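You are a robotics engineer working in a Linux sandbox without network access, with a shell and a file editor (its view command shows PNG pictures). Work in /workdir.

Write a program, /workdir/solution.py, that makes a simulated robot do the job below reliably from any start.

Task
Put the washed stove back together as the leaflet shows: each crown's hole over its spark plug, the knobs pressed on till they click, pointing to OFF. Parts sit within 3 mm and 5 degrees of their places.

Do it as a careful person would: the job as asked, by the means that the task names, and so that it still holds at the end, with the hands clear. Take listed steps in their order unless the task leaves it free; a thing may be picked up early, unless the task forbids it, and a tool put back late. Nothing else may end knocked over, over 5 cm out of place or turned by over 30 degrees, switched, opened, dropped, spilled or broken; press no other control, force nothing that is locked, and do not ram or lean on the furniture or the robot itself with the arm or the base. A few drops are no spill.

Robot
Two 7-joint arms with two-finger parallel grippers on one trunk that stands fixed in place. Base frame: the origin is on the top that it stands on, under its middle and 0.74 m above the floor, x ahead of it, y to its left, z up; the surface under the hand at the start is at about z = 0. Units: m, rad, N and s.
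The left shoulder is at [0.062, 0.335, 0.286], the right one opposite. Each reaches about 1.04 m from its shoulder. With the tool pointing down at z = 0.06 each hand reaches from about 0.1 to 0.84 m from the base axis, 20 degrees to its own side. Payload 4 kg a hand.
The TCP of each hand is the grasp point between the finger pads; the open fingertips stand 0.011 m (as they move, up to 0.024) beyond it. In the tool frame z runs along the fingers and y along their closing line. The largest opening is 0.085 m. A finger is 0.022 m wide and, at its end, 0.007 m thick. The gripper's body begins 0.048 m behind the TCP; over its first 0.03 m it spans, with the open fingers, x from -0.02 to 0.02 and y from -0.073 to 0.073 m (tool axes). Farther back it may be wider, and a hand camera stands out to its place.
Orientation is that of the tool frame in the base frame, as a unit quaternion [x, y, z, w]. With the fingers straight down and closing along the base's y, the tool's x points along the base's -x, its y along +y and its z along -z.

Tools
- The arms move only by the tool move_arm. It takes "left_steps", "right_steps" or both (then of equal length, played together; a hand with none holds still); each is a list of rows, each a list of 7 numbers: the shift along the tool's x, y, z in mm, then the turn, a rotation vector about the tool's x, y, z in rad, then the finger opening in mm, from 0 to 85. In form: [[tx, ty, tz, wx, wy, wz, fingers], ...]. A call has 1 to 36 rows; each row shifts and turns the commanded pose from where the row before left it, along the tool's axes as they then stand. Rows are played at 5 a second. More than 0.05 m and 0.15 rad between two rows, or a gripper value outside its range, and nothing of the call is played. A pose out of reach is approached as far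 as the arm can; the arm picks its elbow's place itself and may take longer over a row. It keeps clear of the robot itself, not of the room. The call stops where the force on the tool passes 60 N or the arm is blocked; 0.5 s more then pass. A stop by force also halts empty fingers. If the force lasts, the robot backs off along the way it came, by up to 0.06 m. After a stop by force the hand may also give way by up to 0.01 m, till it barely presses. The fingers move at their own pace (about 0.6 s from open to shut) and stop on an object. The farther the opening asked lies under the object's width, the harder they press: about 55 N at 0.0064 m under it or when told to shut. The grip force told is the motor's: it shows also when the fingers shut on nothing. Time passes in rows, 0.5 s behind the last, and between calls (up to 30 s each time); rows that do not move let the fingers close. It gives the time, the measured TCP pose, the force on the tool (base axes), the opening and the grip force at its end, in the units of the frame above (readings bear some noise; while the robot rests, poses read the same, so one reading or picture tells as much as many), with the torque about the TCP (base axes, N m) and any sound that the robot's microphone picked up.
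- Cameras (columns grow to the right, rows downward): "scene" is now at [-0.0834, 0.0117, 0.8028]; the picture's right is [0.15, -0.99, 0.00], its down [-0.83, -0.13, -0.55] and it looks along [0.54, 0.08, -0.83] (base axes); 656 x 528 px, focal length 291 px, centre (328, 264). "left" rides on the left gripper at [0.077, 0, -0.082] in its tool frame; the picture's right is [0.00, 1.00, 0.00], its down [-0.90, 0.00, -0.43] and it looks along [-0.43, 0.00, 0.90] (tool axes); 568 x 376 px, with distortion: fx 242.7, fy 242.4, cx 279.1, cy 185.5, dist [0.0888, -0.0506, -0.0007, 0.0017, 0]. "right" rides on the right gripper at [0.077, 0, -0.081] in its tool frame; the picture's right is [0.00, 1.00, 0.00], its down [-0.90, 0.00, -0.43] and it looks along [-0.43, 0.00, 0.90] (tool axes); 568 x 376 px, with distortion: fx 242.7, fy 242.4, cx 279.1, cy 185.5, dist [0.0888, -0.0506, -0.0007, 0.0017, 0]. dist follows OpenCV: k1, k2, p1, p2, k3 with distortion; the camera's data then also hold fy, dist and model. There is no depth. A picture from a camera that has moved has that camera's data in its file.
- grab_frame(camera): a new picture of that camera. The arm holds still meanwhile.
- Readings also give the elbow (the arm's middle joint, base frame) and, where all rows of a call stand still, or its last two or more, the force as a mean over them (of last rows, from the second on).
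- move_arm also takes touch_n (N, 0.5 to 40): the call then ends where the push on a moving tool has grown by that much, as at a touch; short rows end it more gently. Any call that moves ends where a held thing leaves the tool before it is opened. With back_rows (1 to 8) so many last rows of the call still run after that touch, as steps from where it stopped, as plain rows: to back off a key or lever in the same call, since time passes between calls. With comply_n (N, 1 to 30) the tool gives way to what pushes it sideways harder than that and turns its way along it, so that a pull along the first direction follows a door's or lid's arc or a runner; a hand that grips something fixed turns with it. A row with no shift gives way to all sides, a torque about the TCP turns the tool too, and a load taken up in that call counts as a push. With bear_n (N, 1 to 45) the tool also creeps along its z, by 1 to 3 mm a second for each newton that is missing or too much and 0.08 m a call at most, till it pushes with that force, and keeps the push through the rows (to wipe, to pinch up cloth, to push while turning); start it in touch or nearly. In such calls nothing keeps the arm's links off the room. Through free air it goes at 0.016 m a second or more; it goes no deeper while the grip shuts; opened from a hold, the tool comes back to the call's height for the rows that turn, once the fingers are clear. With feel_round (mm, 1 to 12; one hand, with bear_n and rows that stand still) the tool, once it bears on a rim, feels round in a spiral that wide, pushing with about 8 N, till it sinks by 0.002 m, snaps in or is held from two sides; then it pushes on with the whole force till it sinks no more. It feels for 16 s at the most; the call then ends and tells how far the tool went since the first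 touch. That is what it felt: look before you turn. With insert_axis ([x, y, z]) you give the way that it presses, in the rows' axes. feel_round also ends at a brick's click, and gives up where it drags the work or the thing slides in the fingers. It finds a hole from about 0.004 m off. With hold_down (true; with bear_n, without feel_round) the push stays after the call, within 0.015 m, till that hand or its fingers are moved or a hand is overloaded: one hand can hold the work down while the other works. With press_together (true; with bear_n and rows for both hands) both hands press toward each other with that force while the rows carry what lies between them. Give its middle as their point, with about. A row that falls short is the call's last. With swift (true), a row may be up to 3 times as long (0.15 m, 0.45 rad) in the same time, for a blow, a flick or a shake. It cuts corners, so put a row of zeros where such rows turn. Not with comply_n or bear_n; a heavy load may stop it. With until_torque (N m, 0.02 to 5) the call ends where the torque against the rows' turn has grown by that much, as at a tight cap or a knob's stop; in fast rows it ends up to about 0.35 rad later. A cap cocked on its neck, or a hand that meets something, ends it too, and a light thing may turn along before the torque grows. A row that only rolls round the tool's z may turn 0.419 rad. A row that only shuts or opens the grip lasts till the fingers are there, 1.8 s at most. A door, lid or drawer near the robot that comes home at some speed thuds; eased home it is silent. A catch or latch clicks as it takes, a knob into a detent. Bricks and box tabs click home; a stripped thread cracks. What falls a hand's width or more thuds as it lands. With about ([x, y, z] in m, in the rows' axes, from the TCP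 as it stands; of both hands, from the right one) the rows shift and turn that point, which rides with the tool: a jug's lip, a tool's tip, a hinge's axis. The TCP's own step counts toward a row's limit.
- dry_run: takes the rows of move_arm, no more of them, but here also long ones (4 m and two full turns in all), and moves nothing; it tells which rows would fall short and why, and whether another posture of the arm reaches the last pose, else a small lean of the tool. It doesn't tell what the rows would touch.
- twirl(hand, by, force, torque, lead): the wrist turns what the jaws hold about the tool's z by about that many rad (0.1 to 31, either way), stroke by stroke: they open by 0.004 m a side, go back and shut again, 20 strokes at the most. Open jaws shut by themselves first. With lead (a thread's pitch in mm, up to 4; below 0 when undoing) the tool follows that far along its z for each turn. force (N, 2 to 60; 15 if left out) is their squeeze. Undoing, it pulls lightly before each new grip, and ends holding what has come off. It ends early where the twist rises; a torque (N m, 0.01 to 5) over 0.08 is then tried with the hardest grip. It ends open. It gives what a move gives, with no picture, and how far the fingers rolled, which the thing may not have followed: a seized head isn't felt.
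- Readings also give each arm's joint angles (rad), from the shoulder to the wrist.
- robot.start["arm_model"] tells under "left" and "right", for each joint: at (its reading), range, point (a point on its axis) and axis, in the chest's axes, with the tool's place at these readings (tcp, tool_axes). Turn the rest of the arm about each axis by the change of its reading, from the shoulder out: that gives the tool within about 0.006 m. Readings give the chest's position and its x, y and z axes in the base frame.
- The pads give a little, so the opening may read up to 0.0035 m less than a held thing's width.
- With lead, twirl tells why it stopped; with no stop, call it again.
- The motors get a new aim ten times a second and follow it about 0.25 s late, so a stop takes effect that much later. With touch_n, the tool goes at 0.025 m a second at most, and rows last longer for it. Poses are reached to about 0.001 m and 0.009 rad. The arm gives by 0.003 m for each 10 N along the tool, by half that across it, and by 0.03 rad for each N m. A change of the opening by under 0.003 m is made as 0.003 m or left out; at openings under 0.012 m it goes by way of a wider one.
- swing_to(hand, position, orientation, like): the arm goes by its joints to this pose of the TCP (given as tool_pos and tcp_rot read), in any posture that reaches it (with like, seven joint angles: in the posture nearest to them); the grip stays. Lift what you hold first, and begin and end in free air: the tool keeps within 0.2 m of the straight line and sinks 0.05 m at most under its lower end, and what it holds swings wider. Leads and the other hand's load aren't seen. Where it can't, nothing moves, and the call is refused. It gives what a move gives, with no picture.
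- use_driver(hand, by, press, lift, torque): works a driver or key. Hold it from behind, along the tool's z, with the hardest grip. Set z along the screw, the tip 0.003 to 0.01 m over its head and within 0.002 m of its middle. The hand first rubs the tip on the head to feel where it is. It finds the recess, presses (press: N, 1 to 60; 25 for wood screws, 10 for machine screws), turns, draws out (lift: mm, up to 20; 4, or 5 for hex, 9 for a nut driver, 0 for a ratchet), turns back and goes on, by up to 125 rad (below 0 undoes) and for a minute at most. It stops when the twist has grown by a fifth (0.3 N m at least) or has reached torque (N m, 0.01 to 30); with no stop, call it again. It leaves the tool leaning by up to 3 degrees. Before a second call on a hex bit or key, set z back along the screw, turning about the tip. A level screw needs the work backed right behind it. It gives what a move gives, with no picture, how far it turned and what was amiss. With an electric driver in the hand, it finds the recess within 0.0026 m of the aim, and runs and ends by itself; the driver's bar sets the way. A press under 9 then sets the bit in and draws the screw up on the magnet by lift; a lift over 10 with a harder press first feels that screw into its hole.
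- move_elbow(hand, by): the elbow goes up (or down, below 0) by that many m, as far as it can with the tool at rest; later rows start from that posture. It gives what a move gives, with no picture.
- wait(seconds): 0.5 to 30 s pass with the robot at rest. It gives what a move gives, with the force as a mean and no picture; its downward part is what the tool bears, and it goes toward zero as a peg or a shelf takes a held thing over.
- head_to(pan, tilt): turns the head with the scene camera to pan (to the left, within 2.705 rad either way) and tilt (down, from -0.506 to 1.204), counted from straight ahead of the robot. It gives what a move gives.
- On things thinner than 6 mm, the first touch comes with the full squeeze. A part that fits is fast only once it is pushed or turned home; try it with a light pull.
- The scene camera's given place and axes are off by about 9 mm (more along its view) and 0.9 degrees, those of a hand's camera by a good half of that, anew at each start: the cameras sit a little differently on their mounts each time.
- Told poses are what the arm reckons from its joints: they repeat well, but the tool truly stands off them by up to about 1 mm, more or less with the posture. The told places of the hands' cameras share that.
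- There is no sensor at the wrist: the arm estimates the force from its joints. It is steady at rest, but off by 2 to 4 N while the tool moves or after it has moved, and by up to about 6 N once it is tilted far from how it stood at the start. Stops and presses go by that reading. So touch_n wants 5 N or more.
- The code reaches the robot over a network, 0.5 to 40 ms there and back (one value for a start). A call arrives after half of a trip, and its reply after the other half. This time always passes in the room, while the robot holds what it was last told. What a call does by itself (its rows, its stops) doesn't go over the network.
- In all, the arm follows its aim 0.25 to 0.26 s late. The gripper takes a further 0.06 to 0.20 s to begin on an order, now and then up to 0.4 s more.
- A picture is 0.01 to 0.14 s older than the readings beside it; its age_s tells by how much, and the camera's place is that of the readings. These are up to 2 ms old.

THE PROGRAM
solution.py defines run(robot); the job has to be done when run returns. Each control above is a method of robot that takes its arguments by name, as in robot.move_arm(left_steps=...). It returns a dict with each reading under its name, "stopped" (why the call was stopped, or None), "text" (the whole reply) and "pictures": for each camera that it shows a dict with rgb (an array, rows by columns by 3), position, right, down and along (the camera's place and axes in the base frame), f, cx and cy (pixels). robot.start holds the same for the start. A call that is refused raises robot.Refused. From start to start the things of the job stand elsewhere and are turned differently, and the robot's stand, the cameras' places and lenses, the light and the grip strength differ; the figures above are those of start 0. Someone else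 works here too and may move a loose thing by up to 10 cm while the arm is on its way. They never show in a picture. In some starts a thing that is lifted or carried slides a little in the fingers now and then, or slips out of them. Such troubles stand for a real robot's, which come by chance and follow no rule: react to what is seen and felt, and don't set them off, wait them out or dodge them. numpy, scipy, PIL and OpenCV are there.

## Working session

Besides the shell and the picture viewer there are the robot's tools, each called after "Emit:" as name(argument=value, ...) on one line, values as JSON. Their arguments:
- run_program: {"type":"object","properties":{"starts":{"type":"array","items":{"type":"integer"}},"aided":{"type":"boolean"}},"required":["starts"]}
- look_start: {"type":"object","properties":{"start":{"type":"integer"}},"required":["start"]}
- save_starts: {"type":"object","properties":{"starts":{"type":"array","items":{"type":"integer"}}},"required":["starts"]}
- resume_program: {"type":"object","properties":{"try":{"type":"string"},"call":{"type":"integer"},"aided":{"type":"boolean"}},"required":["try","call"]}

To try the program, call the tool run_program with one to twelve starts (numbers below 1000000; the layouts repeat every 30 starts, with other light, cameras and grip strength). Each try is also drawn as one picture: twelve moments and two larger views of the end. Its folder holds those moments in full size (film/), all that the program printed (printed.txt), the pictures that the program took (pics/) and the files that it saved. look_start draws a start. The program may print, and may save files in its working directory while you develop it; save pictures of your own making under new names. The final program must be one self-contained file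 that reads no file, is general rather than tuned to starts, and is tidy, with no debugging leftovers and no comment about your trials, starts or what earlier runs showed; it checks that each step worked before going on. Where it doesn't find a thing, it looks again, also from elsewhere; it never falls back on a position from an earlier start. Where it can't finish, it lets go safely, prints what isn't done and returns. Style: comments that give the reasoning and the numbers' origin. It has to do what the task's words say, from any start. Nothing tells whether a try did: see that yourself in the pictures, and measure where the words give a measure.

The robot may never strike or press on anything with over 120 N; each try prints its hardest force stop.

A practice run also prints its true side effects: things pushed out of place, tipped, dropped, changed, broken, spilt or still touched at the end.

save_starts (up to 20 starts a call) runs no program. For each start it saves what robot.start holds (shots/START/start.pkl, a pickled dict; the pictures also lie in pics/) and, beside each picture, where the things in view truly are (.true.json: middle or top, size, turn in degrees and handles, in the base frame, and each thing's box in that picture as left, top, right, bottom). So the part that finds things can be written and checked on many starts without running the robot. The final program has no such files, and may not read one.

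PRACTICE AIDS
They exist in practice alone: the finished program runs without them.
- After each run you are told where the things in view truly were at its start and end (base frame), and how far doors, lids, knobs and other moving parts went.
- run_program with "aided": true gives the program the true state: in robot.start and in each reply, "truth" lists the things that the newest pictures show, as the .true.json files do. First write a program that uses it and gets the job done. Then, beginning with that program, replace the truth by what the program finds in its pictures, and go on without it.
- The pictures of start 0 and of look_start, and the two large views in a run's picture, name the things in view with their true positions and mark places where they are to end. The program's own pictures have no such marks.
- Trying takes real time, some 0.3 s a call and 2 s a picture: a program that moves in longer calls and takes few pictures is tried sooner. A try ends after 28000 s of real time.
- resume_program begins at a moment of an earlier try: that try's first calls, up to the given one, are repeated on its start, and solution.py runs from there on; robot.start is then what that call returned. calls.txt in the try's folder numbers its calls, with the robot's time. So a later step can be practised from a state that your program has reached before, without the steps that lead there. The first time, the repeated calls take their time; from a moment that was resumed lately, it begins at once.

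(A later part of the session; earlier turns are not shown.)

View /workdir/m.png

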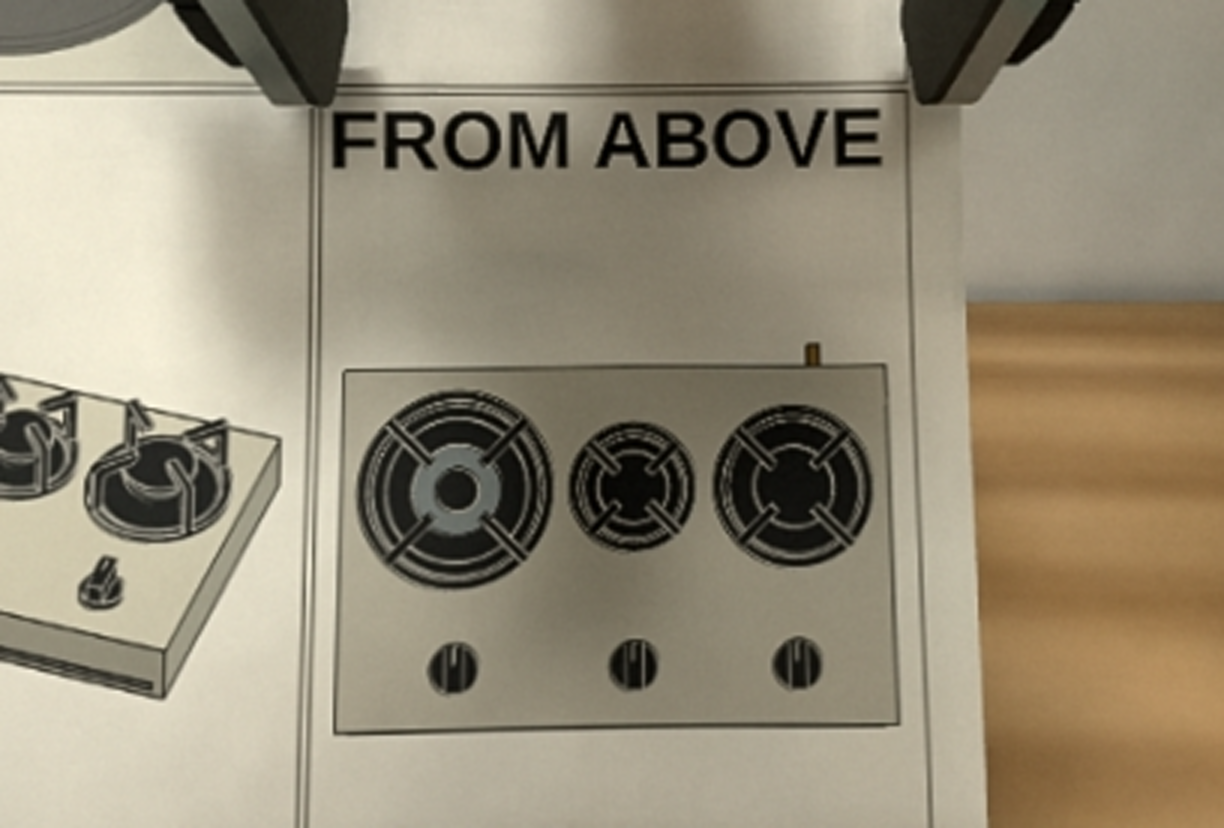

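View /workdir/m2.png

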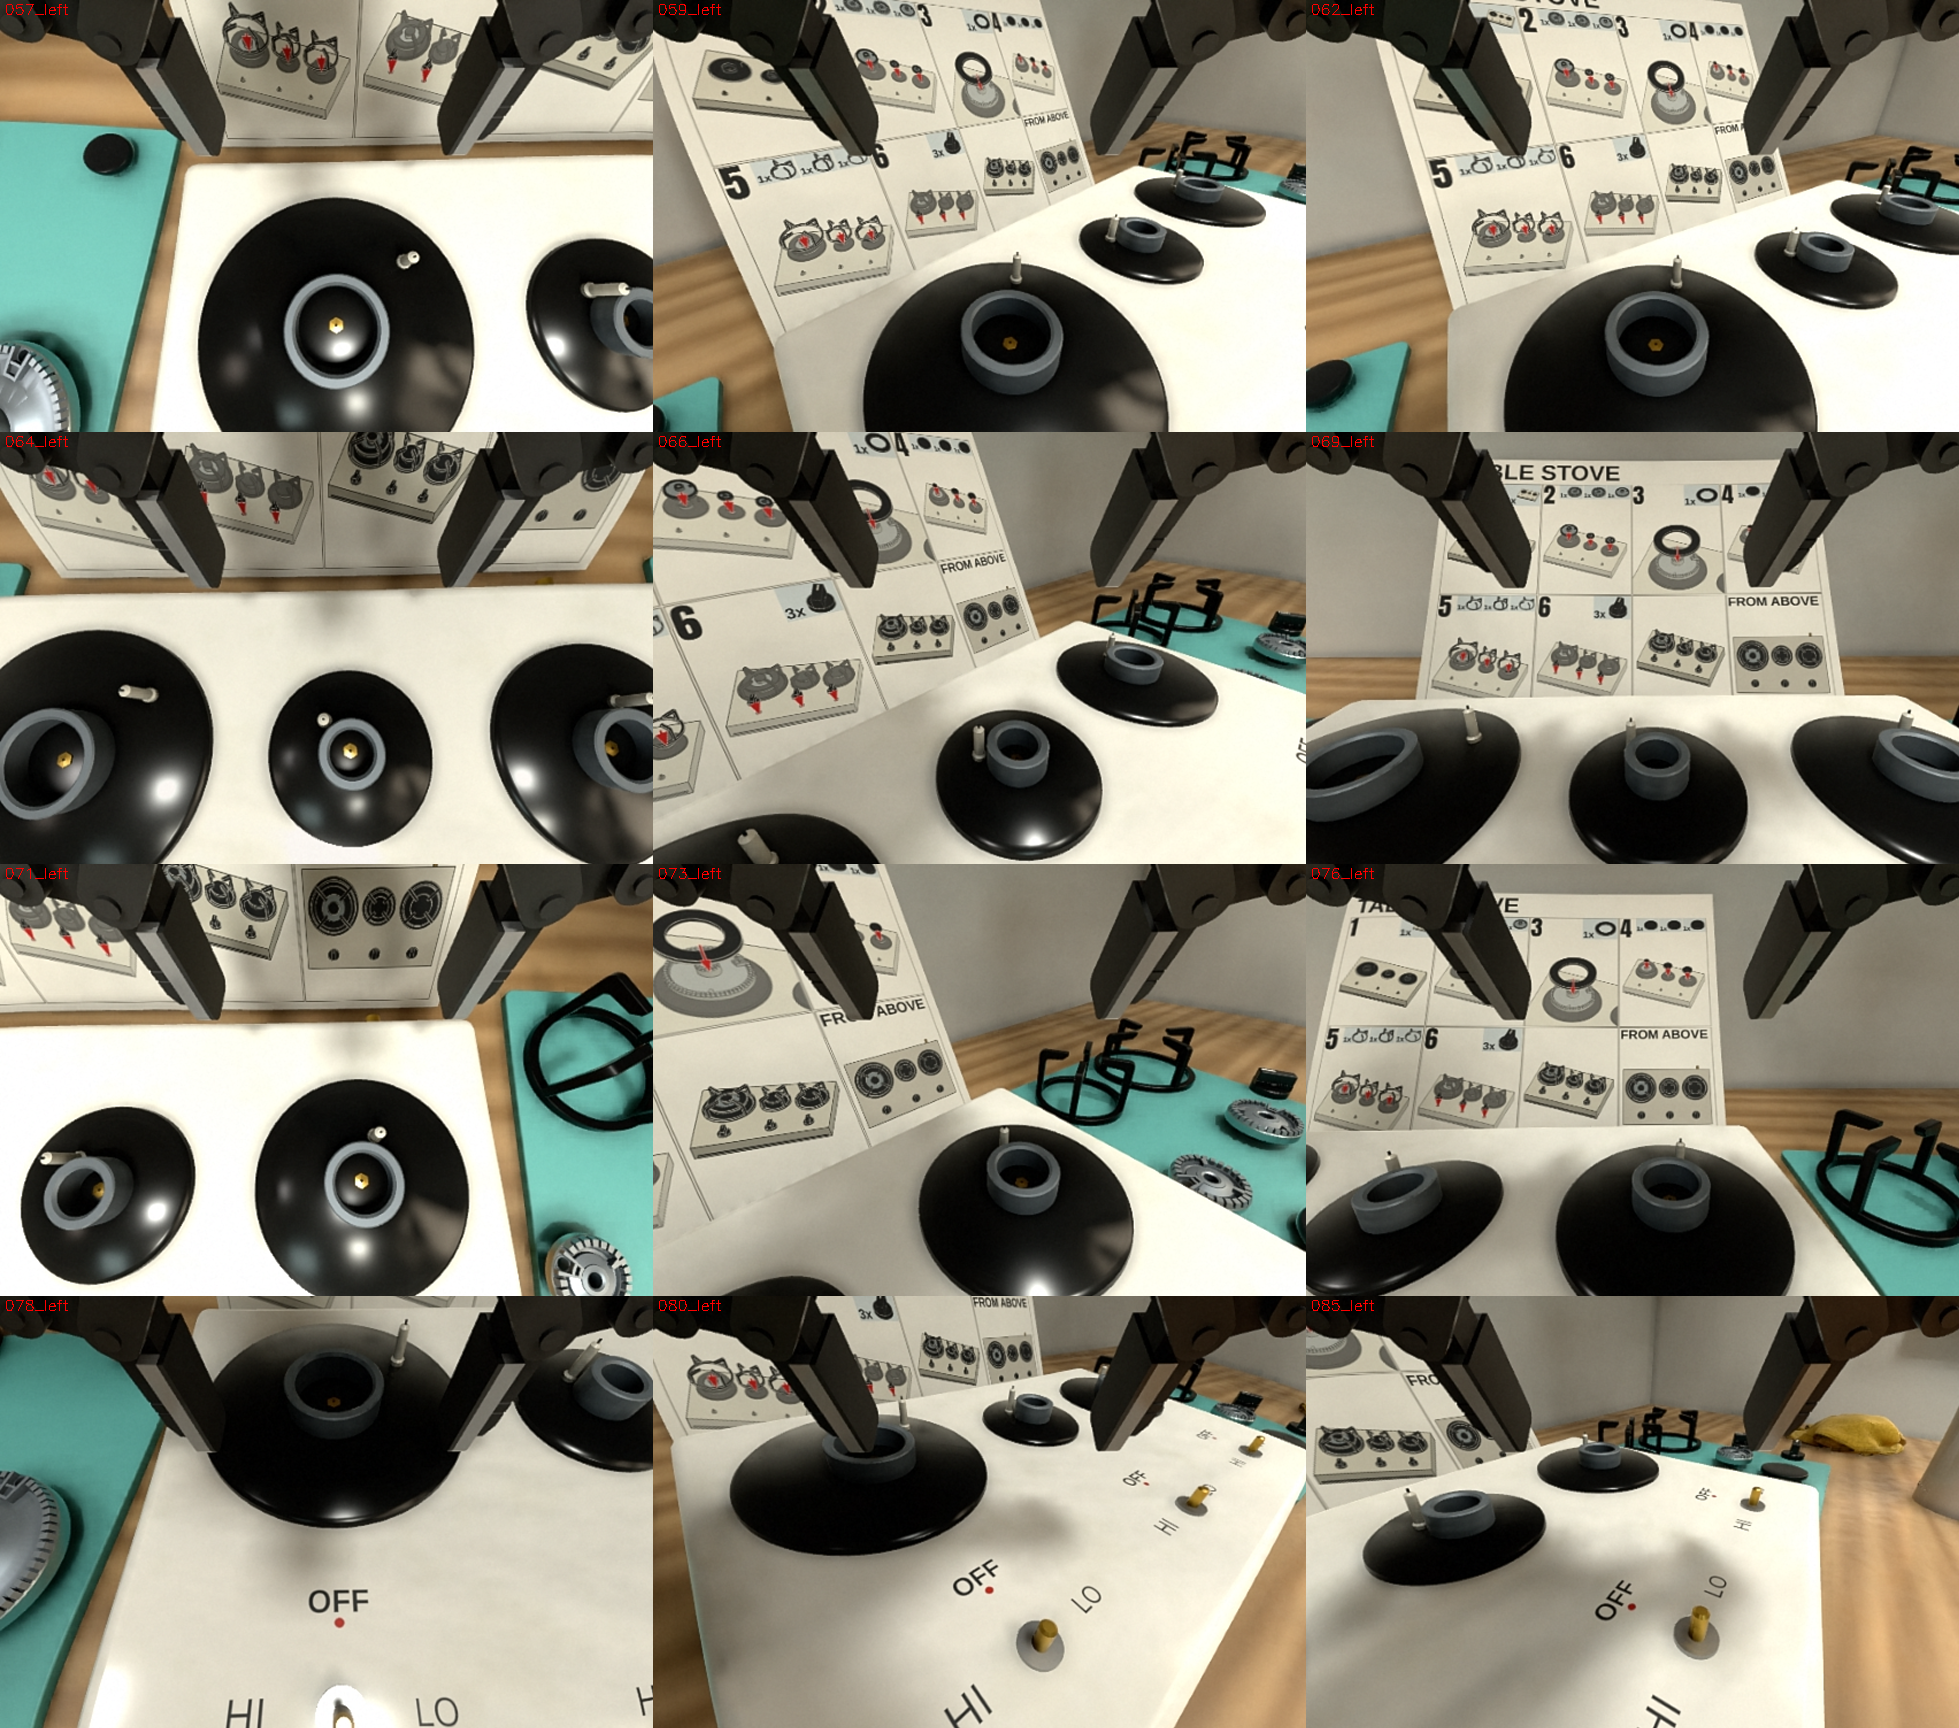

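```bash
cd /workdir; cat > dev/crop.py <<'E'
import sys,cv2,numpy as np
# crop.py out cols scale x0 y0 x1 y1 gamma files (rotated coords)
out,cols,sc=sys.argv[1],int(sys.argv[2]),float(sys.argv[3]); x0,y0,x1,y1=map(int,sys.argv[4:8]); g=float(sys.argv[8])
ims=[]
for f in sys.argv[9:]:
    im=cv2.imread(f)[::-1,::-1][y0:y1,x0:x1]
    im=(255*(im/255.)**g).astype(np.uint8)
    im=cv2.resize(im,None,fx=sc,fy=sc,interpolation=cv2.INTER_CUBIC)
    cv2.putText(im,f.split('/')[-1][:-4],(4,14),0,0.5,(0,0,255),1)
    ims.append(im)
while len(ims)%cols: ims.append(np.zeros_like(ims[0]))
cv2.imwrite(out,np.vstack([np.hstack(ims[i:i+cols]) for i in range(0,len(ims),cols)]))
E
P=runs/005_start0/pics; python3 dev/crop.py m.png 4 1.7 150 136 430 376 0.7 $P/{112,116,120,124,128,132,144,148,157,160,165,169}_right.png $P/{182,185,189,202}_left.png
```

```text
(no output)
```

View /workdir/m.png

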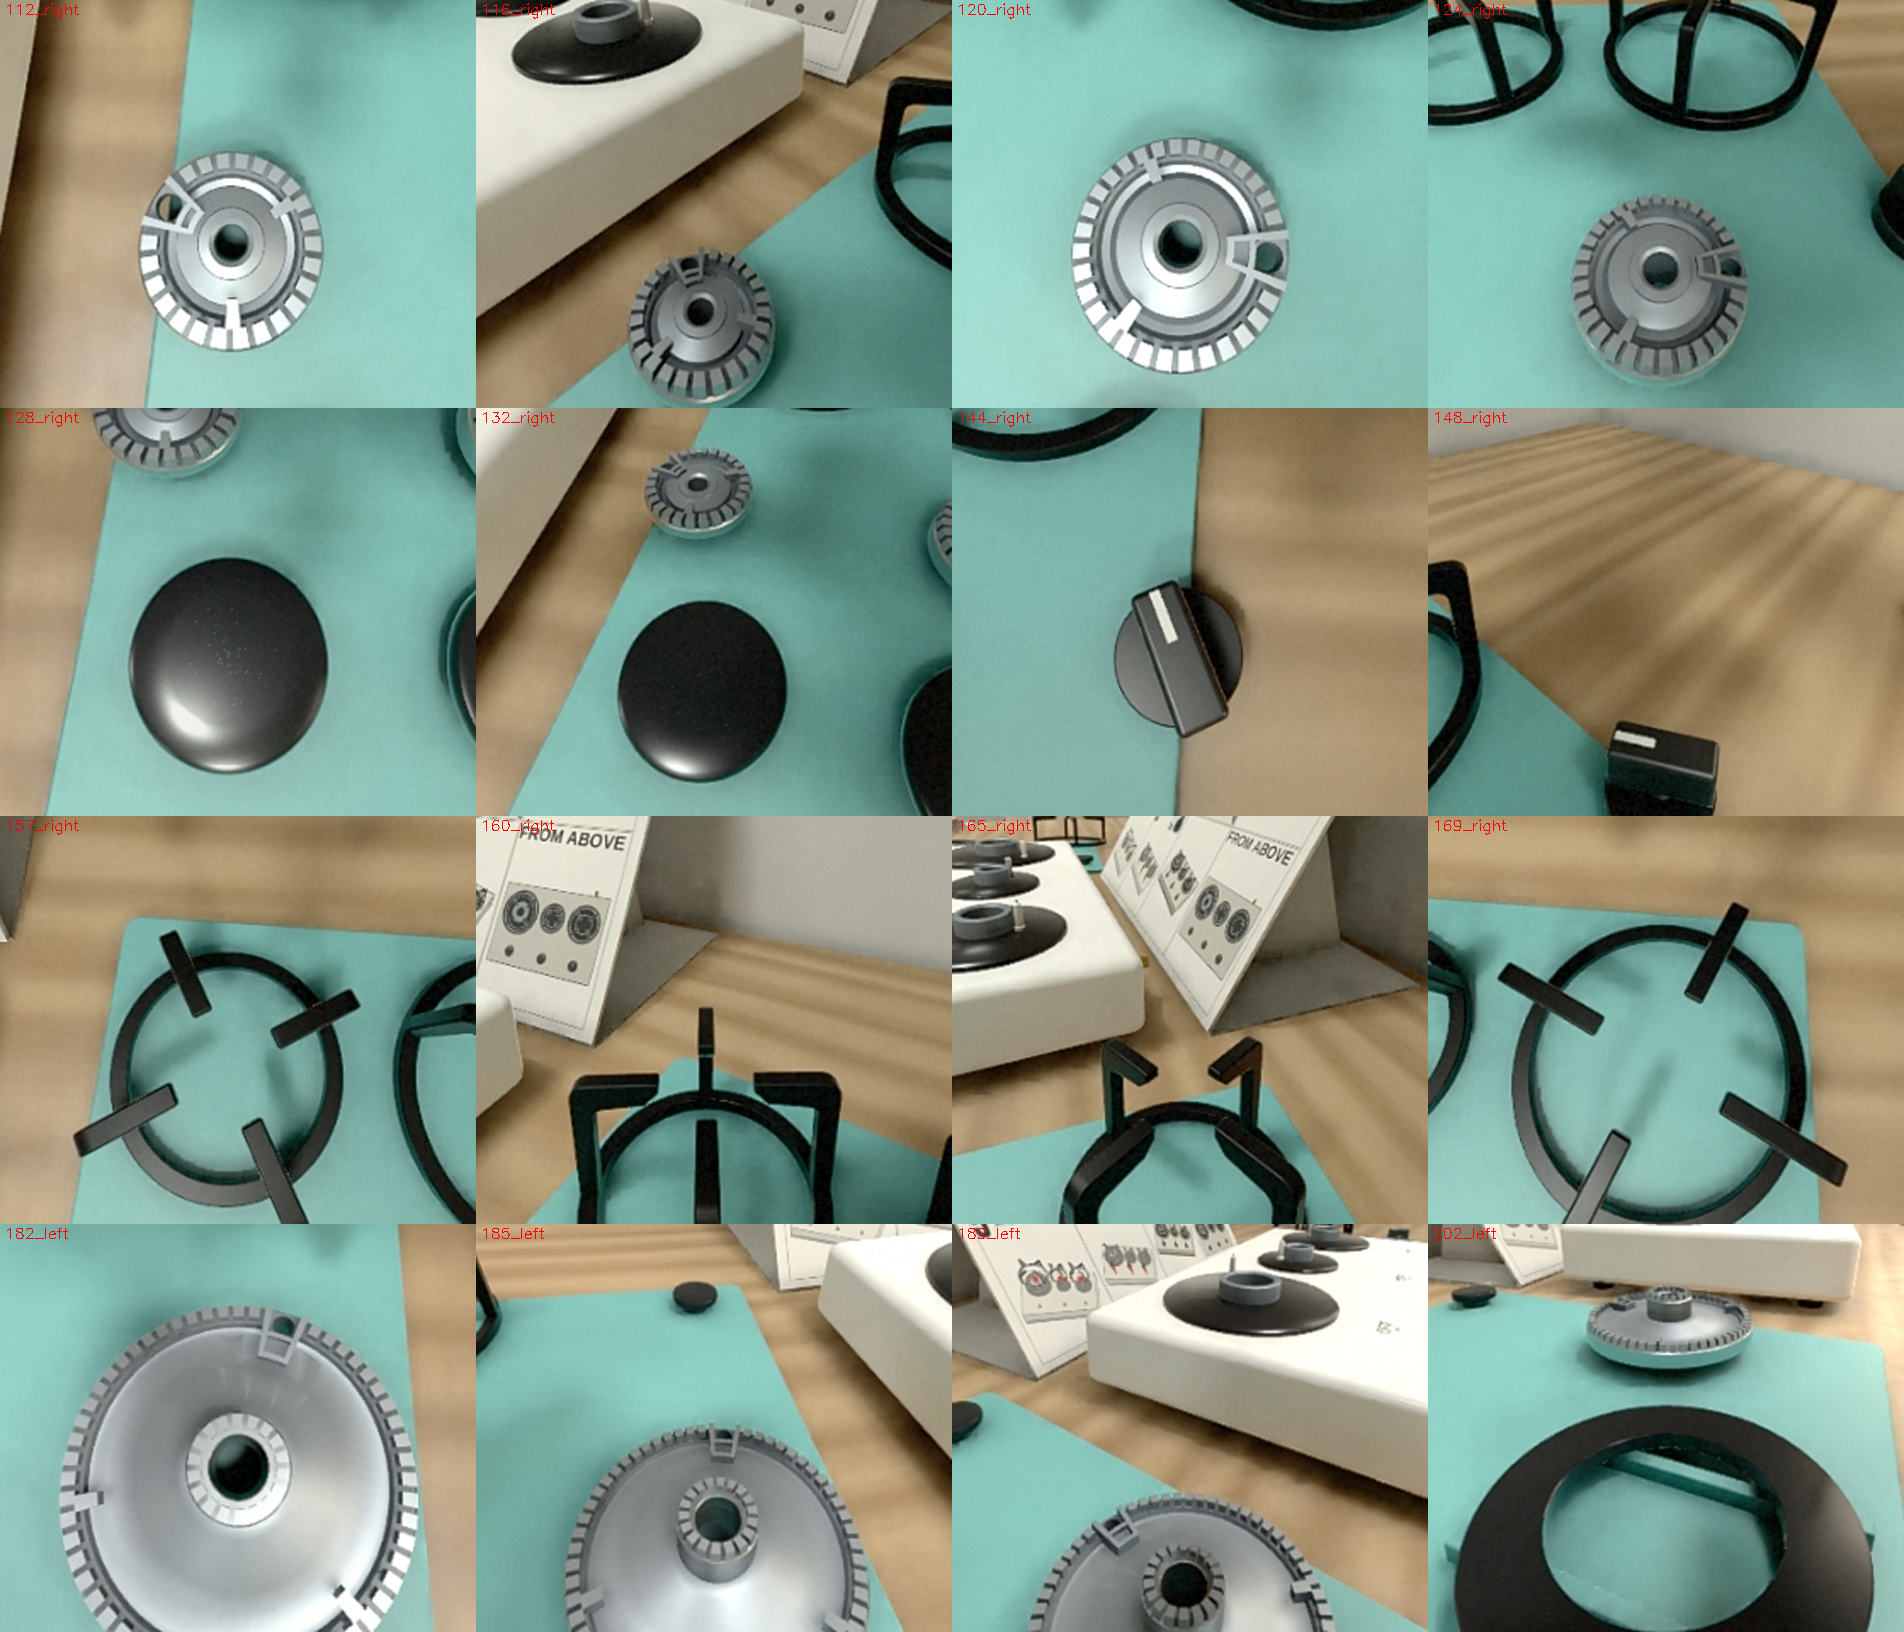

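```bash
cd /workdir; cat > dev/off.py <<'E'
import numpy as np, cv2, json, glob, pickle
from scipy.spatial.transform import Rotation as Rot
from scipy.optimize import least_squares
def loadpic(f):
    d=json.load(open(f[:-4]+'.json')); d['rgb']=cv2.imread(f)[...,::-1].copy(); return d
class Cam:
    def __init__(s,d,corr=None):
        s.d=d; R=np.array([d['right'],d['down'],d['along']]).T
        u,_,v=np.linalg.svd(R); s.R0=u@v; s.p0=np.array(d['position'],float)
        s.fx=d['f']; s.fy=d.get('fy',d['f']); s.c=np.array([d['cx'],d['cy']]); s.k=np.array(d.get('dist',[0]*5),float)
        s.rgb=d['rgb']; s.set(np.zeros(6) if corr is None else corr)
    def set(s,c):
        s.R=s.R0@Rot.from_rotvec(c[3:6]).as_matrix(); s.p=s.p0+s.R0@c[:3]
        s.ex=c[6:] if len(c)>6 else None
    def proj(s,P):
        q=(np.asarray(P)-s.p)@s.R; x=q[...,0]/q[...,2]; y=q[...,1]/q[...,2]
        k=s.k.copy(); fx,fy,c=s.fx,s.fy,s.c
        if s.ex is not None: fx=fx*(1+s.ex[0]); fy=fy*(1+s.ex[0]); c=c+s.ex[1:3]; k[:2]+=s.ex[3:5]
        r=x*x+y*y; g=1+r*(k[0]+r*(k[1]+r*k[4]))
        return np.stack([fx*(x*g+2*k[2]*x*y+k[3]*(r+2*x*x))+c[0],fy*(y*g+k[2]*(r+2*y*y)+2*k[3]*x*y)+c[1]],-1)
    def ray(s,uv):
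        K=np.array([[s.fx,0,s.c[0]],[0,s.fy,s.c[1]],[0,0,1]])
        n=cv2.undistortPointsIter(np.asarray(uv,float).reshape(-1,1,2),K,s.k,None,None,(3,30,1e-8)).reshape(-1,2)
        d=np.c_[n,np.ones(len(n))]@s.R.T
        return d/np.linalg.norm(d,axis=1)[:,None]
def tri(ps,ds):
    A=sum(np.eye(3)-np.outer(d,d) for d in ds); b=sum((np.eye(3)-np.outer(d,d))@p for p,d in zip(ps,ds))
    return np.linalg.solve(A+1e-9*np.eye(3),b)
E
cat > dev/ba.py <<'E'
import sys; sys.path.insert(0,'dev')
from off import *
from scipy.sparse import lil_matrix
def ba(files,intr):
    cams=[Cam(loadpic(f)) for f in files]
    sift=cv2.SIFT_create(contrastThreshold=0.02,enable_precise_upscale=True)
    F=[]
    for c in cams:
        g=cv2.cvtColor(c.rgb,cv2.COLOR_RGB2GRAY); m=np.full(g.shape,255,np.uint8); m[235:,:200]=0; m[235:,370:]=0
        k,d=sift.detectAndCompute(g,m); uv=np.array([x.pt for x in k]); ok=np.array([x.size<8 for x in k]); F.append((uv[ok],d[ok],c.ray(uv[ok])))
    M=[]
    for i in range(len(cams)):
        for j in range(i):
            ms=cv2.BFMatcher().knnMatch(F[i][1],F[j][1],2)
            for a,b in ms:
                if a.distance<0.7*b.distance:
                    if F[i][2][a.queryIdx]@F[j][2][a.trainIdx]>0.985: continue
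                    P=tri([cams[i].p,cams[j].p],[F[i][2][a.queryIdx],F[j][2][a.trainIdx]])
                    if -0.02<P[2]<0.3 and np.linalg.norm(cams[i].proj(P)-F[i][0][a.queryIdx])<8 and P[0]<0.7: M.append((i,j,F[i][0][a.queryIdx],F[j][0][a.trainIdx]))
    I=np.array([m[0] for m in M]);J=np.array([m[1] for m in M]);U=np.array([m[2] for m in M]);V=np.array([m[3] for m in M])
    def res(x):
        A=np.zeros((len(M),3));B=A.copy();PA=A.copy();PB=A.copy()
        for k,c in enumerate(cams):
            c.set(x[:6]); f=(c.fx,c.fy,c.c.copy(),c.k.copy())
            if intr: c.fx*=1+x[6];c.fy*=1+x[6];c.c=c.c+x[7:9];c.k[:2]+=x[9:11]
            if (I==k).any(): A[I==k]=c.ray(U[I==k]);PA[I==k]=c.p
            if (J==k).any(): B[J==k]=c.ray(V[J==k]);PB[J==k]=c.p
            c.fx,c.fy,c.c,c.k=f
        n=np.cross(A,B); n/=np.linalg.norm(n,axis=1)[:,None]
        return ((PA-PB)*n).sum(1)*1000
    x=np.zeros(11 if intr else 6)
    for s in (3,1,0.5):
        r=least_squares(res,x,loss='cauchy',f_scale=s,x_scale=[1e-3]*3+[1e-2]*3+([1e-2,1,1,.01,.01] if intr else [])); x=r.x
    print(len(M),'mm',(x[:3]*1000).round(2),'deg',np.degrees(x[3:6]).round(3),x[6:].round(4),'mad',np.median(abs(res(x))),'before',np.median(abs(res(x*0))))
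    return x
P='runs/005_start0/pics/'
out={}
for h,lo,hi in (('left',23,85),('right',89,107)):
    fs=[f for f in sorted(glob.glob(P+f'*_{h}.png')) if lo<=int(f.split('/')[-1][:3])<=hi]
    out[h]=ba(fs,False); ba(fs,True); ba(fs[::2],False); ba(fs[1::2],False)
pickle.dump(out,open('dev/corr0.pkl','wb'))
E
time python3 dev/ba.py
```

```text
6574 mm [-0.36 -3.78  6.05] deg [-0.604  0.325  0.037] [] mad 0.5732525010597733 before 1.2454312684245066
6574 mm [ 0.25 -3.94  6.3 ] deg [-0.591  0.517  0.012] [-1.0000e-04  1.4245e+00 -3.2990e-01  2.8000e-03 -1.6000e-03] mad 0.5553973977178509 before 1.2454312684245066
1626 mm [-0.14 -4.15  6.08] deg [-0.655  0.255  0.118] [] mad 0.5897857978078214 before 1.3267462724311125
1455 mm [-0.4  -3.29  6.2 ] deg [-0.543  0.423 -0.171] [] mad 0.56984130623286 before 1.2408834689600703
711 mm [-1.29 -2.57  8.61] deg [ 0.111  0.017 -0.643] [] mad 0.24134589625683656 before 1.0728088757669665
711 mm [-1.48 -2.79  7.89] deg [ 0.161 -0.114 -0.599] [ 0.0009 -0.7284 -0.5217  0.0071 -0.0038] mad 0.23293454291375448 before 1.0728088757669665
128 mm [-0.93 -2.67  8.62] deg [ 0.08   0.017 -0.771] [] mad 0.1955399024750762 before 1.237932783809307
168 mm [-2.06 -3.26 17.04] deg [ 0.184  0.241 -0.733] [] mad 0.2148701239529341 before 0.5093770324976549
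real	0m8.526s
user	0m12.401s
sys	0m0.388s
```

```bash
cd /workdir; cat > dev/ba2.py <<'E'
import sys; sys.path.insert(0,'dev')
from off import *
from scipy.ndimage import map_coordinates
corr=pickle.load(open('dev/corr0.pkl','rb'))
P='runs/005_start0/pics/'
def C(n,h,P=P): return Cam(loadpic(P+f'{n:03d}_{h}.png'),corr[h])
def ortho(c,ctr,z,half,res=0.00025):
    n=int(2*half/res); g=(np.arange(n)-(n-1)/2)*res
    X=np.stack([ctr[0]-g[:,None]+0*g,ctr[1]-g[None,:]+0*g[:,None],np.full((n,n),z)],-1)
    uv=c.proj(X).astype(np.float32)
    return cv2.remap(c.rgb,uv[...,0],uv[...,1],cv2.INTER_CUBIC)
if __name__=='__main__':
    cams=[C(n,'left') for n in (27,29,32,34,37,39,41,43,46,48,50,53,55,57,64,71,78,80,83,85)]
    def blobs(c,kind):
        f=c.rgb.astype(float)+8; r,g,b=f[...,0],f[...,1],f[...,2]
        m=(r/g>1.5) if kind=='red' else (g/b>1.75)&(r>90)
        n,l,st,ce=cv2.connectedComponentsWithStats(m.astype(np.uint8))
        return ce[1:][st[1:,4]<400]
    for kind,guess in (('red',[[0.305,y,0.06] for y in (0.215,0.085,-0.035)]),('jet',[[0.405,y,0.065] for y in (0.215,0.085,-0.035)]),('stem',[[0.278,y,0.075] for y in (0.215,0.085,-0.035)])):
        for G in guess:
            G=np.array(G)
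            for tol in (14,6,3):
                ps=[];ds=[]
                for c in cams:
                    b=blobs(c,kind)
                    if not len(b): continue
                    e=np.linalg.norm(b-c.proj(G),axis=1)
                    if e.min()<tol: ps.append(c.p); ds.append(c.ray(b[e.argmin()])[0])
                G=tri(ps,ds)
            print(kind,G.round(4),len(ps))
E
python3 dev/ba2.py
```

```text
red [0.2918 0.2108 0.0648] 11
red [0.2942 0.0792 0.0652] 10
red [ 0.2972 -0.0421  0.0649] 8
jet [0.3936 0.2133 0.0685] 14
jet [0.3961 0.0806 0.0704] 11
jet [ 0.3975 -0.0405  0.069 ] 11
stem [0.2654 0.2103 0.0731] 10
stem [0.2677 0.0785 0.073 ] 8
stem [ 0.2702 -0.0428  0.072 ] 12
```

```bash
cd /workdir; cat > dev/geo1.py <<'E'
import sys; sys.path.insert(0,'dev')
from ba2 import *
def find_edges(c,P,T,sign,reach,img=None,thr=6):
    """sign +1: brighter toward image normal n=(ty,-tx)... computed from outward 3D offset T"""
    if img is None:
        if not hasattr(c,'g'): c.g=cv2.cvtColor(c.rgb,cv2.COLOR_RGB2GRAY).astype(np.float32)
        img=c.g
    uv=c.proj(P); t=c.proj(P+T[0]*1e-4)-uv; t/=np.linalg.norm(t,axis=1)[:,None]; n=np.c_[t[:,1],-t[:,0]]
    o=c.proj(P+T[1]*1e-4)-uv; n*=np.sign((n*o).sum(1))[:,None]
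    s=np.arange(-reach-1,reach+1.01,0.5)
    prof=0
    for k in (-1,0,1):
        q=(uv[:,None]+s[None,:,None]*n[:,None]+k*t[:,None]).astype(np.float32)
        prof=prof+cv2.remap(img,q[...,0],q[...,1],cv2.INTER_LINEAR)/3
    g=(prof[:,2:]-prof[:,:-2])*sign[:,None]; s=s[1:-1]
    i=np.argmax(g[:,1:-1]*np.exp(-0.5*(s[1:-1]/reach)**2),1)+1; r=np.arange(len(P))
    a,b,d=g[r,i-1],g[r,i],g[r,i+1]
    ok=(b>thr)&(b>=a)&(b>=d)
    off=s[i]+0.25*(a-d)/np.minimum(a-2*b+d,-1e-6)
    H,W=img.shape
    ok&=(uv[:,0]>reach+2)&(uv[:,0]<W-reach-3)&(uv[:,1]>reach+2)&(uv[:,1]<H-reach-3)&((P-c.p)@c.R[:,2]>0.02)
    fing=(uv[:,1]>232)&((uv[:,0]<200)|(uv[:,0]>365))
    return ok&~fing,uv+off[:,None]*n,n
def circ(n):
    a=np.arange(n)*2*np.pi/n; return np.c_[np.cos(a),np.sin(a),0*a],np.c_[-np.sin(a),np.cos(a),0*a]
def fit(cams,model,x0,names,freecam=True,reaches=(8,5,3,2,2),prior=None):
    x=np.array(x0,float); n=len(x); d=np.zeros((len(cams),6)); base=[(c.R.copy(),c.p.copy()) for c in cams]
    def setc(k,dk):
        cams[k].R=base[k][0]@Rot.from_rotvec(dk[3:]).as_matrix(); cams[k].p=base[k][1]+base[k][0]@dk[:3]
    sig=np.array([1e-3]*3+[3e-3]*3)*(1 if freecam else 1e-3)
    for reach in reaches:
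        obs=[]
        for k,c in enumerate(cams):
            P,T,sg,use=model(x,c.p,None); ok,q,nn=find_edges(c,P,T,sg,reach); obs.append((ok&use,q,nn,c.p.copy()))
        for it in range(3):
            N=n+6*len(cams); A=np.zeros((N,N)); b=np.zeros(N); allr=[]
            for k,c in enumerate(cams):
                ok,q,nn,cp=obs[k]
                def f(x,dk):
                    setc(k,dk); return ((c.proj(model(x,cp,None)[0][ok])-q[ok])*nn[ok]).sum(1)
                J=[];r=f(x,d[k])
                for i in range(n): e=np.zeros(n); e[i]=1e-5; J.append((f(x+e,d[k])-r)/1e-5)
                for i in range(6): e=np.zeros(6); e[i]=1e-5; J.append((f(x,d[k]+e)-r)/1e-5)
                J=np.array(J).T; w=1/(1+(r/(0.2*reach))**2)/0.5**2; idx=np.r_[np.arange(n),n+6*k+np.arange(6)]
                A[np.ix_(idx,idx)]+=J.T@(J*w[:,None]); b[idx]-=J.T@(w*r); allr.append(r)
                A[idx[n:],idx[n:]]+=1/sig**2; b[idx[n:]]-=d[k]/sig**2
            A[np.arange(n),np.arange(n)]+=1/0.01**2; b[:n]-=(x-x0)/0.01**2
            s=np.linalg.solve(A,b); x+=s[:n]; d+=s[n:].reshape(-1,6)
            for k in range(len(cams)): setc(k,d[k])
    sd=np.sqrt(np.diag(np.linalg.inv(A)))[:n]
    print('mad px',np.median(abs(np.concatenate(allr))).round(3),' '.join(f'{a}={v*1000:.2f}({e*1000:.2f})' for a,v,e in zip(names,x,sd)))
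    return x,d
def draw(c,model,x,sc=2):
    im=cv2.resize(c.rgb[...,::-1],None,fx=sc,fy=sc,interpolation=cv2.INTER_CUBIC)
    P,T,sg,use=model(x,c.p,None)
    for u in c.proj(P[use]):
        if abs(u).max()<2000: cv2.circle(im,tuple(((u+.5)*sc-.5).round().astype(int).tolist()),0,(0,0,255),1)
    return im
names='x y z yaw yL yM RbL RbS RbM zb RoL RoS RoM RiL RiS RiM zcL zcS zcM xd rd xs rc zc'.split()
def stove(x,cp,_):
    g=dict(zip(names,x)); R=Rot.from_rotvec([0,0,g['yaw']]).as_matrix(); o=x[:3]; cp=(cp-o)@R
    P=[];T=[];O=[];S=[];U=[]
    def add(c,r,z,n,sg,use=None):
        e,t=circ(n); p=np.array([*c,0])+r*e; near=((cp-p)*e).sum(1)>0
        p[:,2]=z if np.isscalar(z) else np.where(near,z[0],z[1])
        P.append(p);T.append(t);O.append(e);S.append(np.full(n,sg));U.append(np.ones(n,bool) if use is None else (near if use=='near' else ~near))
    for k,y in zip('LSM',(g['yL'],0,g['yM'])):
        add((0,y),g['Rb'+k],(0,g['zb']),80,1)
        add((0,y),g['Ro'+k],g['zc'+k],40,-1,'far'); add((0,y),g['Ri'+k],g['zc'+k],40,1)
        add((g['xd'],y),g['rd'],0,12,1)
    return np.vstack(P)@R.T+o,(np.vstack(T)@R.T,np.vstack(O)@R.T),np.concatenate(S),np.concatenate(U)
if __name__=='__main__':
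    ns=(27,29,32,34,37,39,41,43,46,48,50,53,55,57,64,71,78,83)
    cams=[C(n,'left') for n in ns]+[C(n,'right') for n in (89,91,94,96,98,101,103,105,107)]
    x0=[0.396,0.0806,0.065,0.0175,0.133,-0.121,0.065,0.038,0.05,0.002,0.0225,0.014,0.017,0.018,0.0105,0.0135,0.018,0.018,0.018,-0.102,0.0016,-0.128,0.008,0.001]
    x,d=fit(cams,stove,x0,names,reaches=(8,6,5,3,2,2,1.5))
    print(np.c_[d[:,:3]*1000,np.degrees(d[:,3:])].round(2))
    cv2.imwrite('m.png',np.vstack([np.hstack([draw(cams[i],stove,x,1.6) for i in r]) for r in ((12,14),(10,16))]))
    pickle.dump((x,[(n,c.R,c.p) for n,c in zip(ns,cams)]),open('dev/stove0.pkl','wb'))
E
time python3 dev/geo1.py
```

```text
mad px 0.094 x=396.39(0.25) y=80.94(0.21) z=64.44(0.50) yaw=19.68(0.58) yL=132.09(0.26) yM=-121.07(0.24) RbL=64.58(0.13) RbS=39.52(0.08) RbM=51.58(0.11) zb=2.87(0.08) RoL=22.89(0.06) RoS=14.70(0.04) RoM=17.79(0.05) RiL=17.75(0.04) RiS=9.76(0.03) RiM=12.72(0.03) zcL=17.06(0.08) zcS=17.04(0.07) zcM=17.15(0.07) xd=-101.55(0.20) rd=1.36(0.02) xs=-128.00(10.00) rc=8.00(10.00) zc=1.00(10.00)
[[ 0.53  0.13 -0.79 -0.01 -0.03 -0.01]
 [ 0.95  0.55 -0.42  0.02 -0.08  0.03]
 [ 0.5   0.74 -0.22  0.   -0.   -0.02]
 [ 0.27 -0.   -0.25  0.08  0.04 -0.03]
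 [ 0.35  0.48 -0.41  0.06  0.1  -0.02]
 [ 0.44  0.53 -0.67  0.06  0.11 -0.02]
 [ 0.33  0.41 -0.41  0.    0.16 -0.01]
 [ 0.03  0.51 -0.23 -0.08  0.11  0.03]
 [ 0.04  0.05 -0.25 -0.19  0.04 -0.  ]
 [-0.19  0.38 -0.38 -0.06 -0.06 -0.05]
 [-0.44 -0.16 -0.67 -0.16 -0.02  0.09]
 [ 0.87  0.2  -0.72 -0.16 -0.13 -0.09]
 [ 0.53  0.63 -0.08 -0.13 -0.05 -0.04]
 [ 0.34  0.25 -0.45 -0.03  0.06  0.01]
 [ 0.55  0.97 -0.6  -0.03 -0.07 -0.03]
 [ 1.08  1.3  -0.3  -0.06 -0.25 -0.12]
 [ 0.08  0.98  0.09  0.22 -0.04 -0.01]
 [-0.32  1.37  0.58  0.1  -0.03 -0.03]
 [-0.07 -0.78  0.87  0.05 -0.13  0.05]
 [-0.01 -0.91  0.66  0.03 -0.06  0.05]
 [ 0.45 -0.55  0.84  0.05  0.04  0.08]
 [ 0.34 -0.78  0.73  0.04  0.06  0.08]
 [-0.47 -0.22  1.24  0.01 -0.08  0.05]
 [ 0.58 -1.14  0.29 -0.05  0.02  0.04]
 [-0.26 -1.11  0.09 -0.    0.06  0.12]
 [-0.61 -1.36  0.35 -0.06 -0.02  0.08]
 [-0.37 -1.17  0.85  0.01 -0.09  0.04]]
real	0m7.537s
user	0m7.756s
sys	0m0.072s
```

View /workdir/m.png

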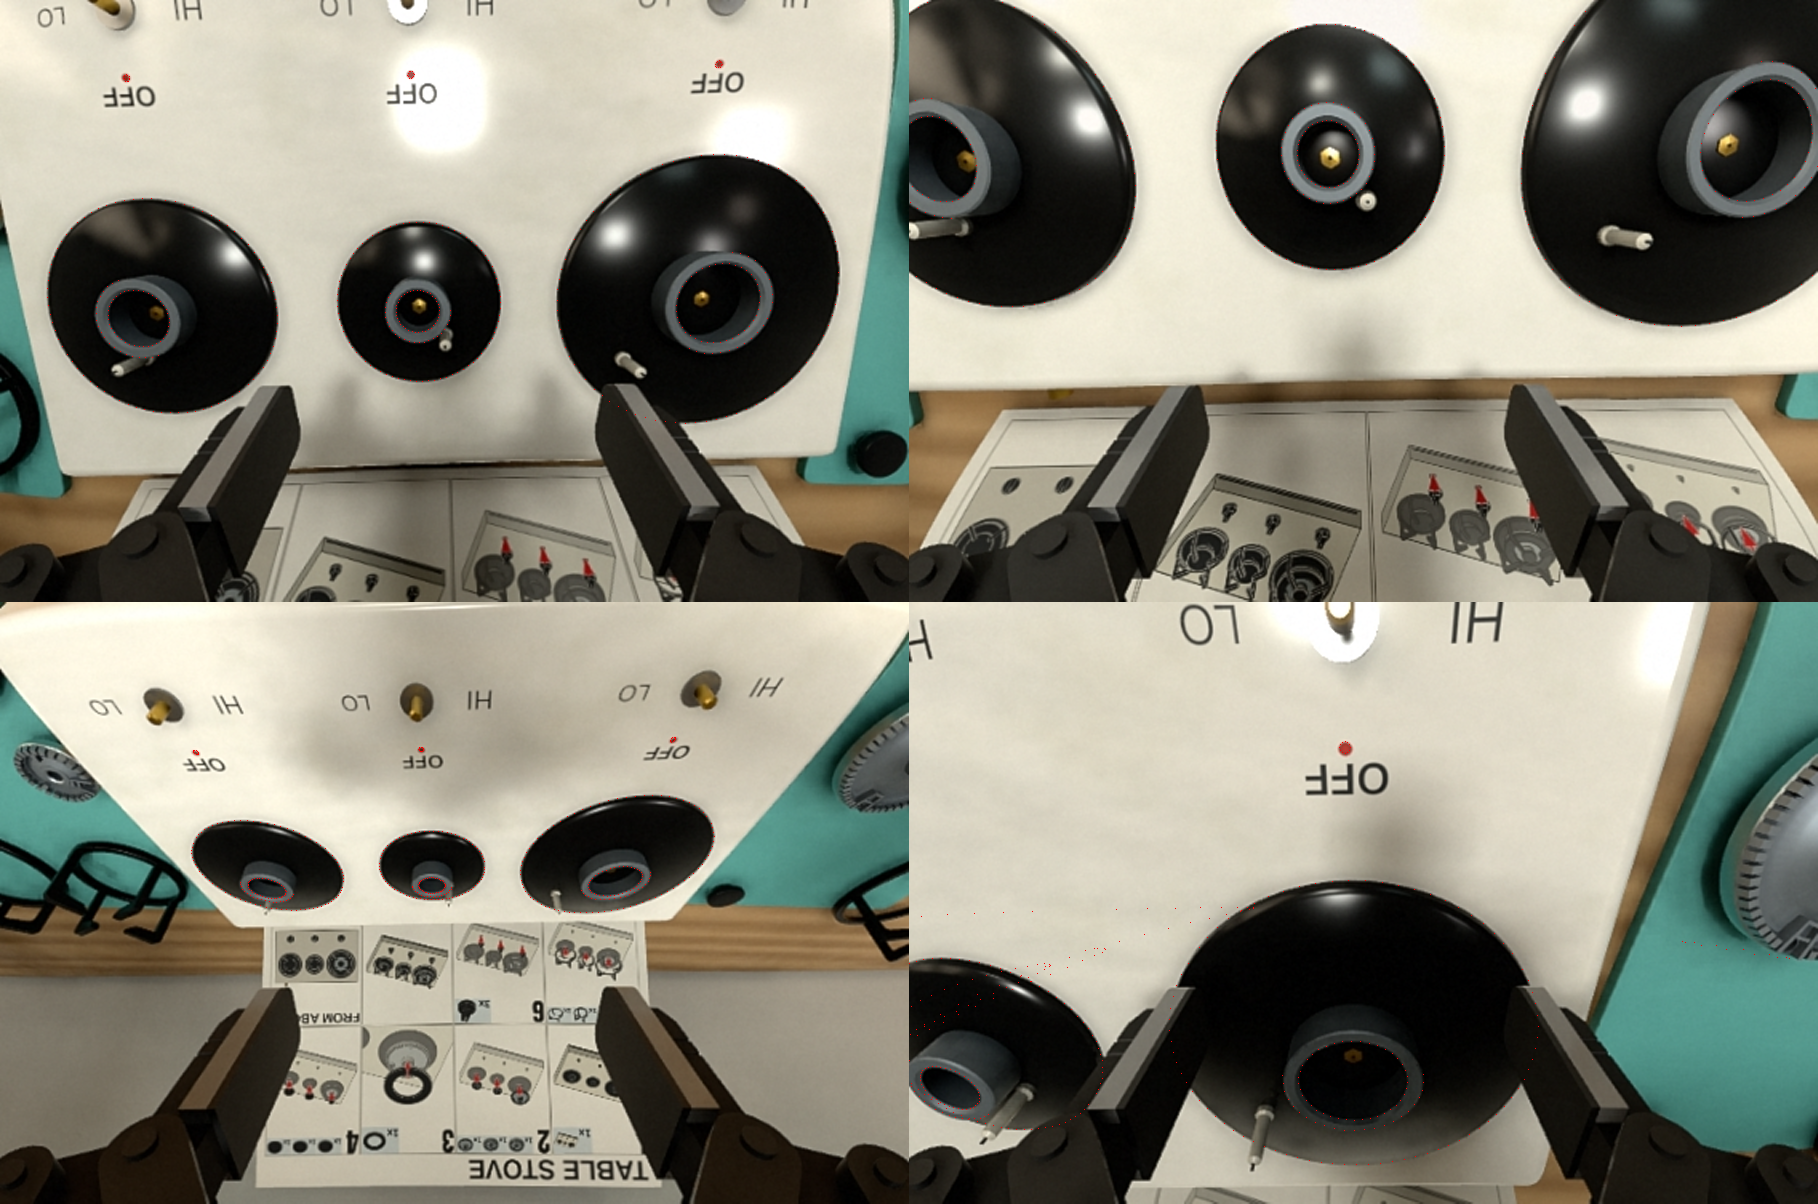

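```bash
cd /workdir; cat > dev/geo2.py <<'E'
import sys; sys.path.insert(0,'dev')
from geo1 import *
xs,cs=pickle.load(open('dev/stove0.pkl','rb'))
cams={}
for n,R,p in cs:
    c=C(n,'left'); c.R=R; c.p=p; cams[n]=c
RS=Rot.from_rotvec([0,0,xs[3]]).as_matrix()
def slab(c,o,u,v,hu,hv,res):
    a=np.arange(-hu,hu,res); b=np.arange(-hv,hv,res)
    X=o+a[None,:,None]*u+b[:,None,None]*v
    uv=c.proj(X).astype(np.float32); return cv2.remap(c.rgb[...,::-1].copy(),uv[...,0],uv[...,1],cv2.INTER_CUBIC)
def W(p): return xs[:3]+RS@np.array(p)/1000
if __name__=='__main__':
    # plugs: triangulate brightest-top blob
    for k,y,r,a in (('L',132,44,-45),('S',0,18.5,35),('M',-121,22.5,-15)):
        def model(x,cp,_):
            e,t=circ(24); top=W([x[0]*1000,y+x[1]*1000,x[2]*1000]); Pm=top+x[3]*e
            far=((cp-Pm)*e).sum(1)<0
            v=cp-top; v[2]=0; v/=np.linalg.norm(v); s=np.cross([0,0,1],v); zz=np.linspace(0.001,0.008,6)[:,None]*[0,0,-1]
            Pm=np.vstack([Pm,top+zz+x[3]*s,top+zz-x[3]*s]); T=np.vstack([t,np.tile([0,0,1.],(12,1))]); O=np.vstack([e,np.tile(s,(6,1)),np.tile(-s,(6,1))])
            return Pm,(T,O),-np.ones(36),np.r_[far,np.ones(12,bool)]
        x,_=fit([cams[n] for n in (27,29,34,37,39,43,46,48,55,57,64,71)],model,[r*np.cos(np.radians(a))/1000,r*np.sin(np.radians(a))/1000,0.022,0.0023],'x y z r'.split(),False,(6,4,3,2,2))
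        print(k,np.hypot(x[0],x[1])*1000,np.degrees(np.arctan2(x[1],x[0])))
    ims=[]
    for n in (27,55,50,48,78):
        row=[]
        for y in (132,0,-121):
            row.append(slab(cams[n],W([-120,y,0]),RS@[0,-1,0],RS@[-1,0,0],0.035,0.03,0.0002))
        ims.append(np.hstack(row))
    im=np.vstack([ims[0],ims[2],ims[3]])
    for j in range(3):
        for i in range(3): cv2.drawMarker(im,(175+350*i,150+40+300*j),(255,0,0),0,80,1)
    cv2.imwrite('m.png',im)
E
python3 dev/geo2.py; cat > dev/plugs.py <<'E'
import sys; sys.path.insert(0,'dev')
from off import *
from geo2 import slab
ims=[]
for s in range(0,30):
    c=Cam(loadpic(f'shots/{s}/pics/000_left.png')); t=[x for x in json.load(open(f'shots/{s}/pics/000_scene.true.json'))['things'] if x['name']=='table stove'][0]
    R=Rot.from_rotvec([0,0,np.radians(t['yaw']+90)]).as_matrix(); o=np.array([*t['centre'][:2],0.08])+R@[0.0,-0.01,0]
    ims.append(slab(c,o,R@[0,-1,0],R@[-1,0,0],0.21,0.13,0.00125))
cv2.imwrite('m2.png',np.vstack([np.hstack(ims[i:i+5]) for i in range(0,30,5)]))
E
python3 dev/plugs.py
```

```text
mad px 0.086 x=28.77(0.04) y=-34.28(0.05) z=23.49(0.14) r=2.48(0.03)
L 44.75498714029633 -49.99908000986342
mad px 0.103 x=14.24(0.03) y=12.06(0.03) z=23.17(0.09) r=2.53(0.03)
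S 18.660215452932352 40.26490880993979
mad px 0.112 x=21.00(0.05) y=-7.70(0.08) z=23.16(0.19) r=2.48(0.04)
M 22.369597981355604 -20.121137944411117
```

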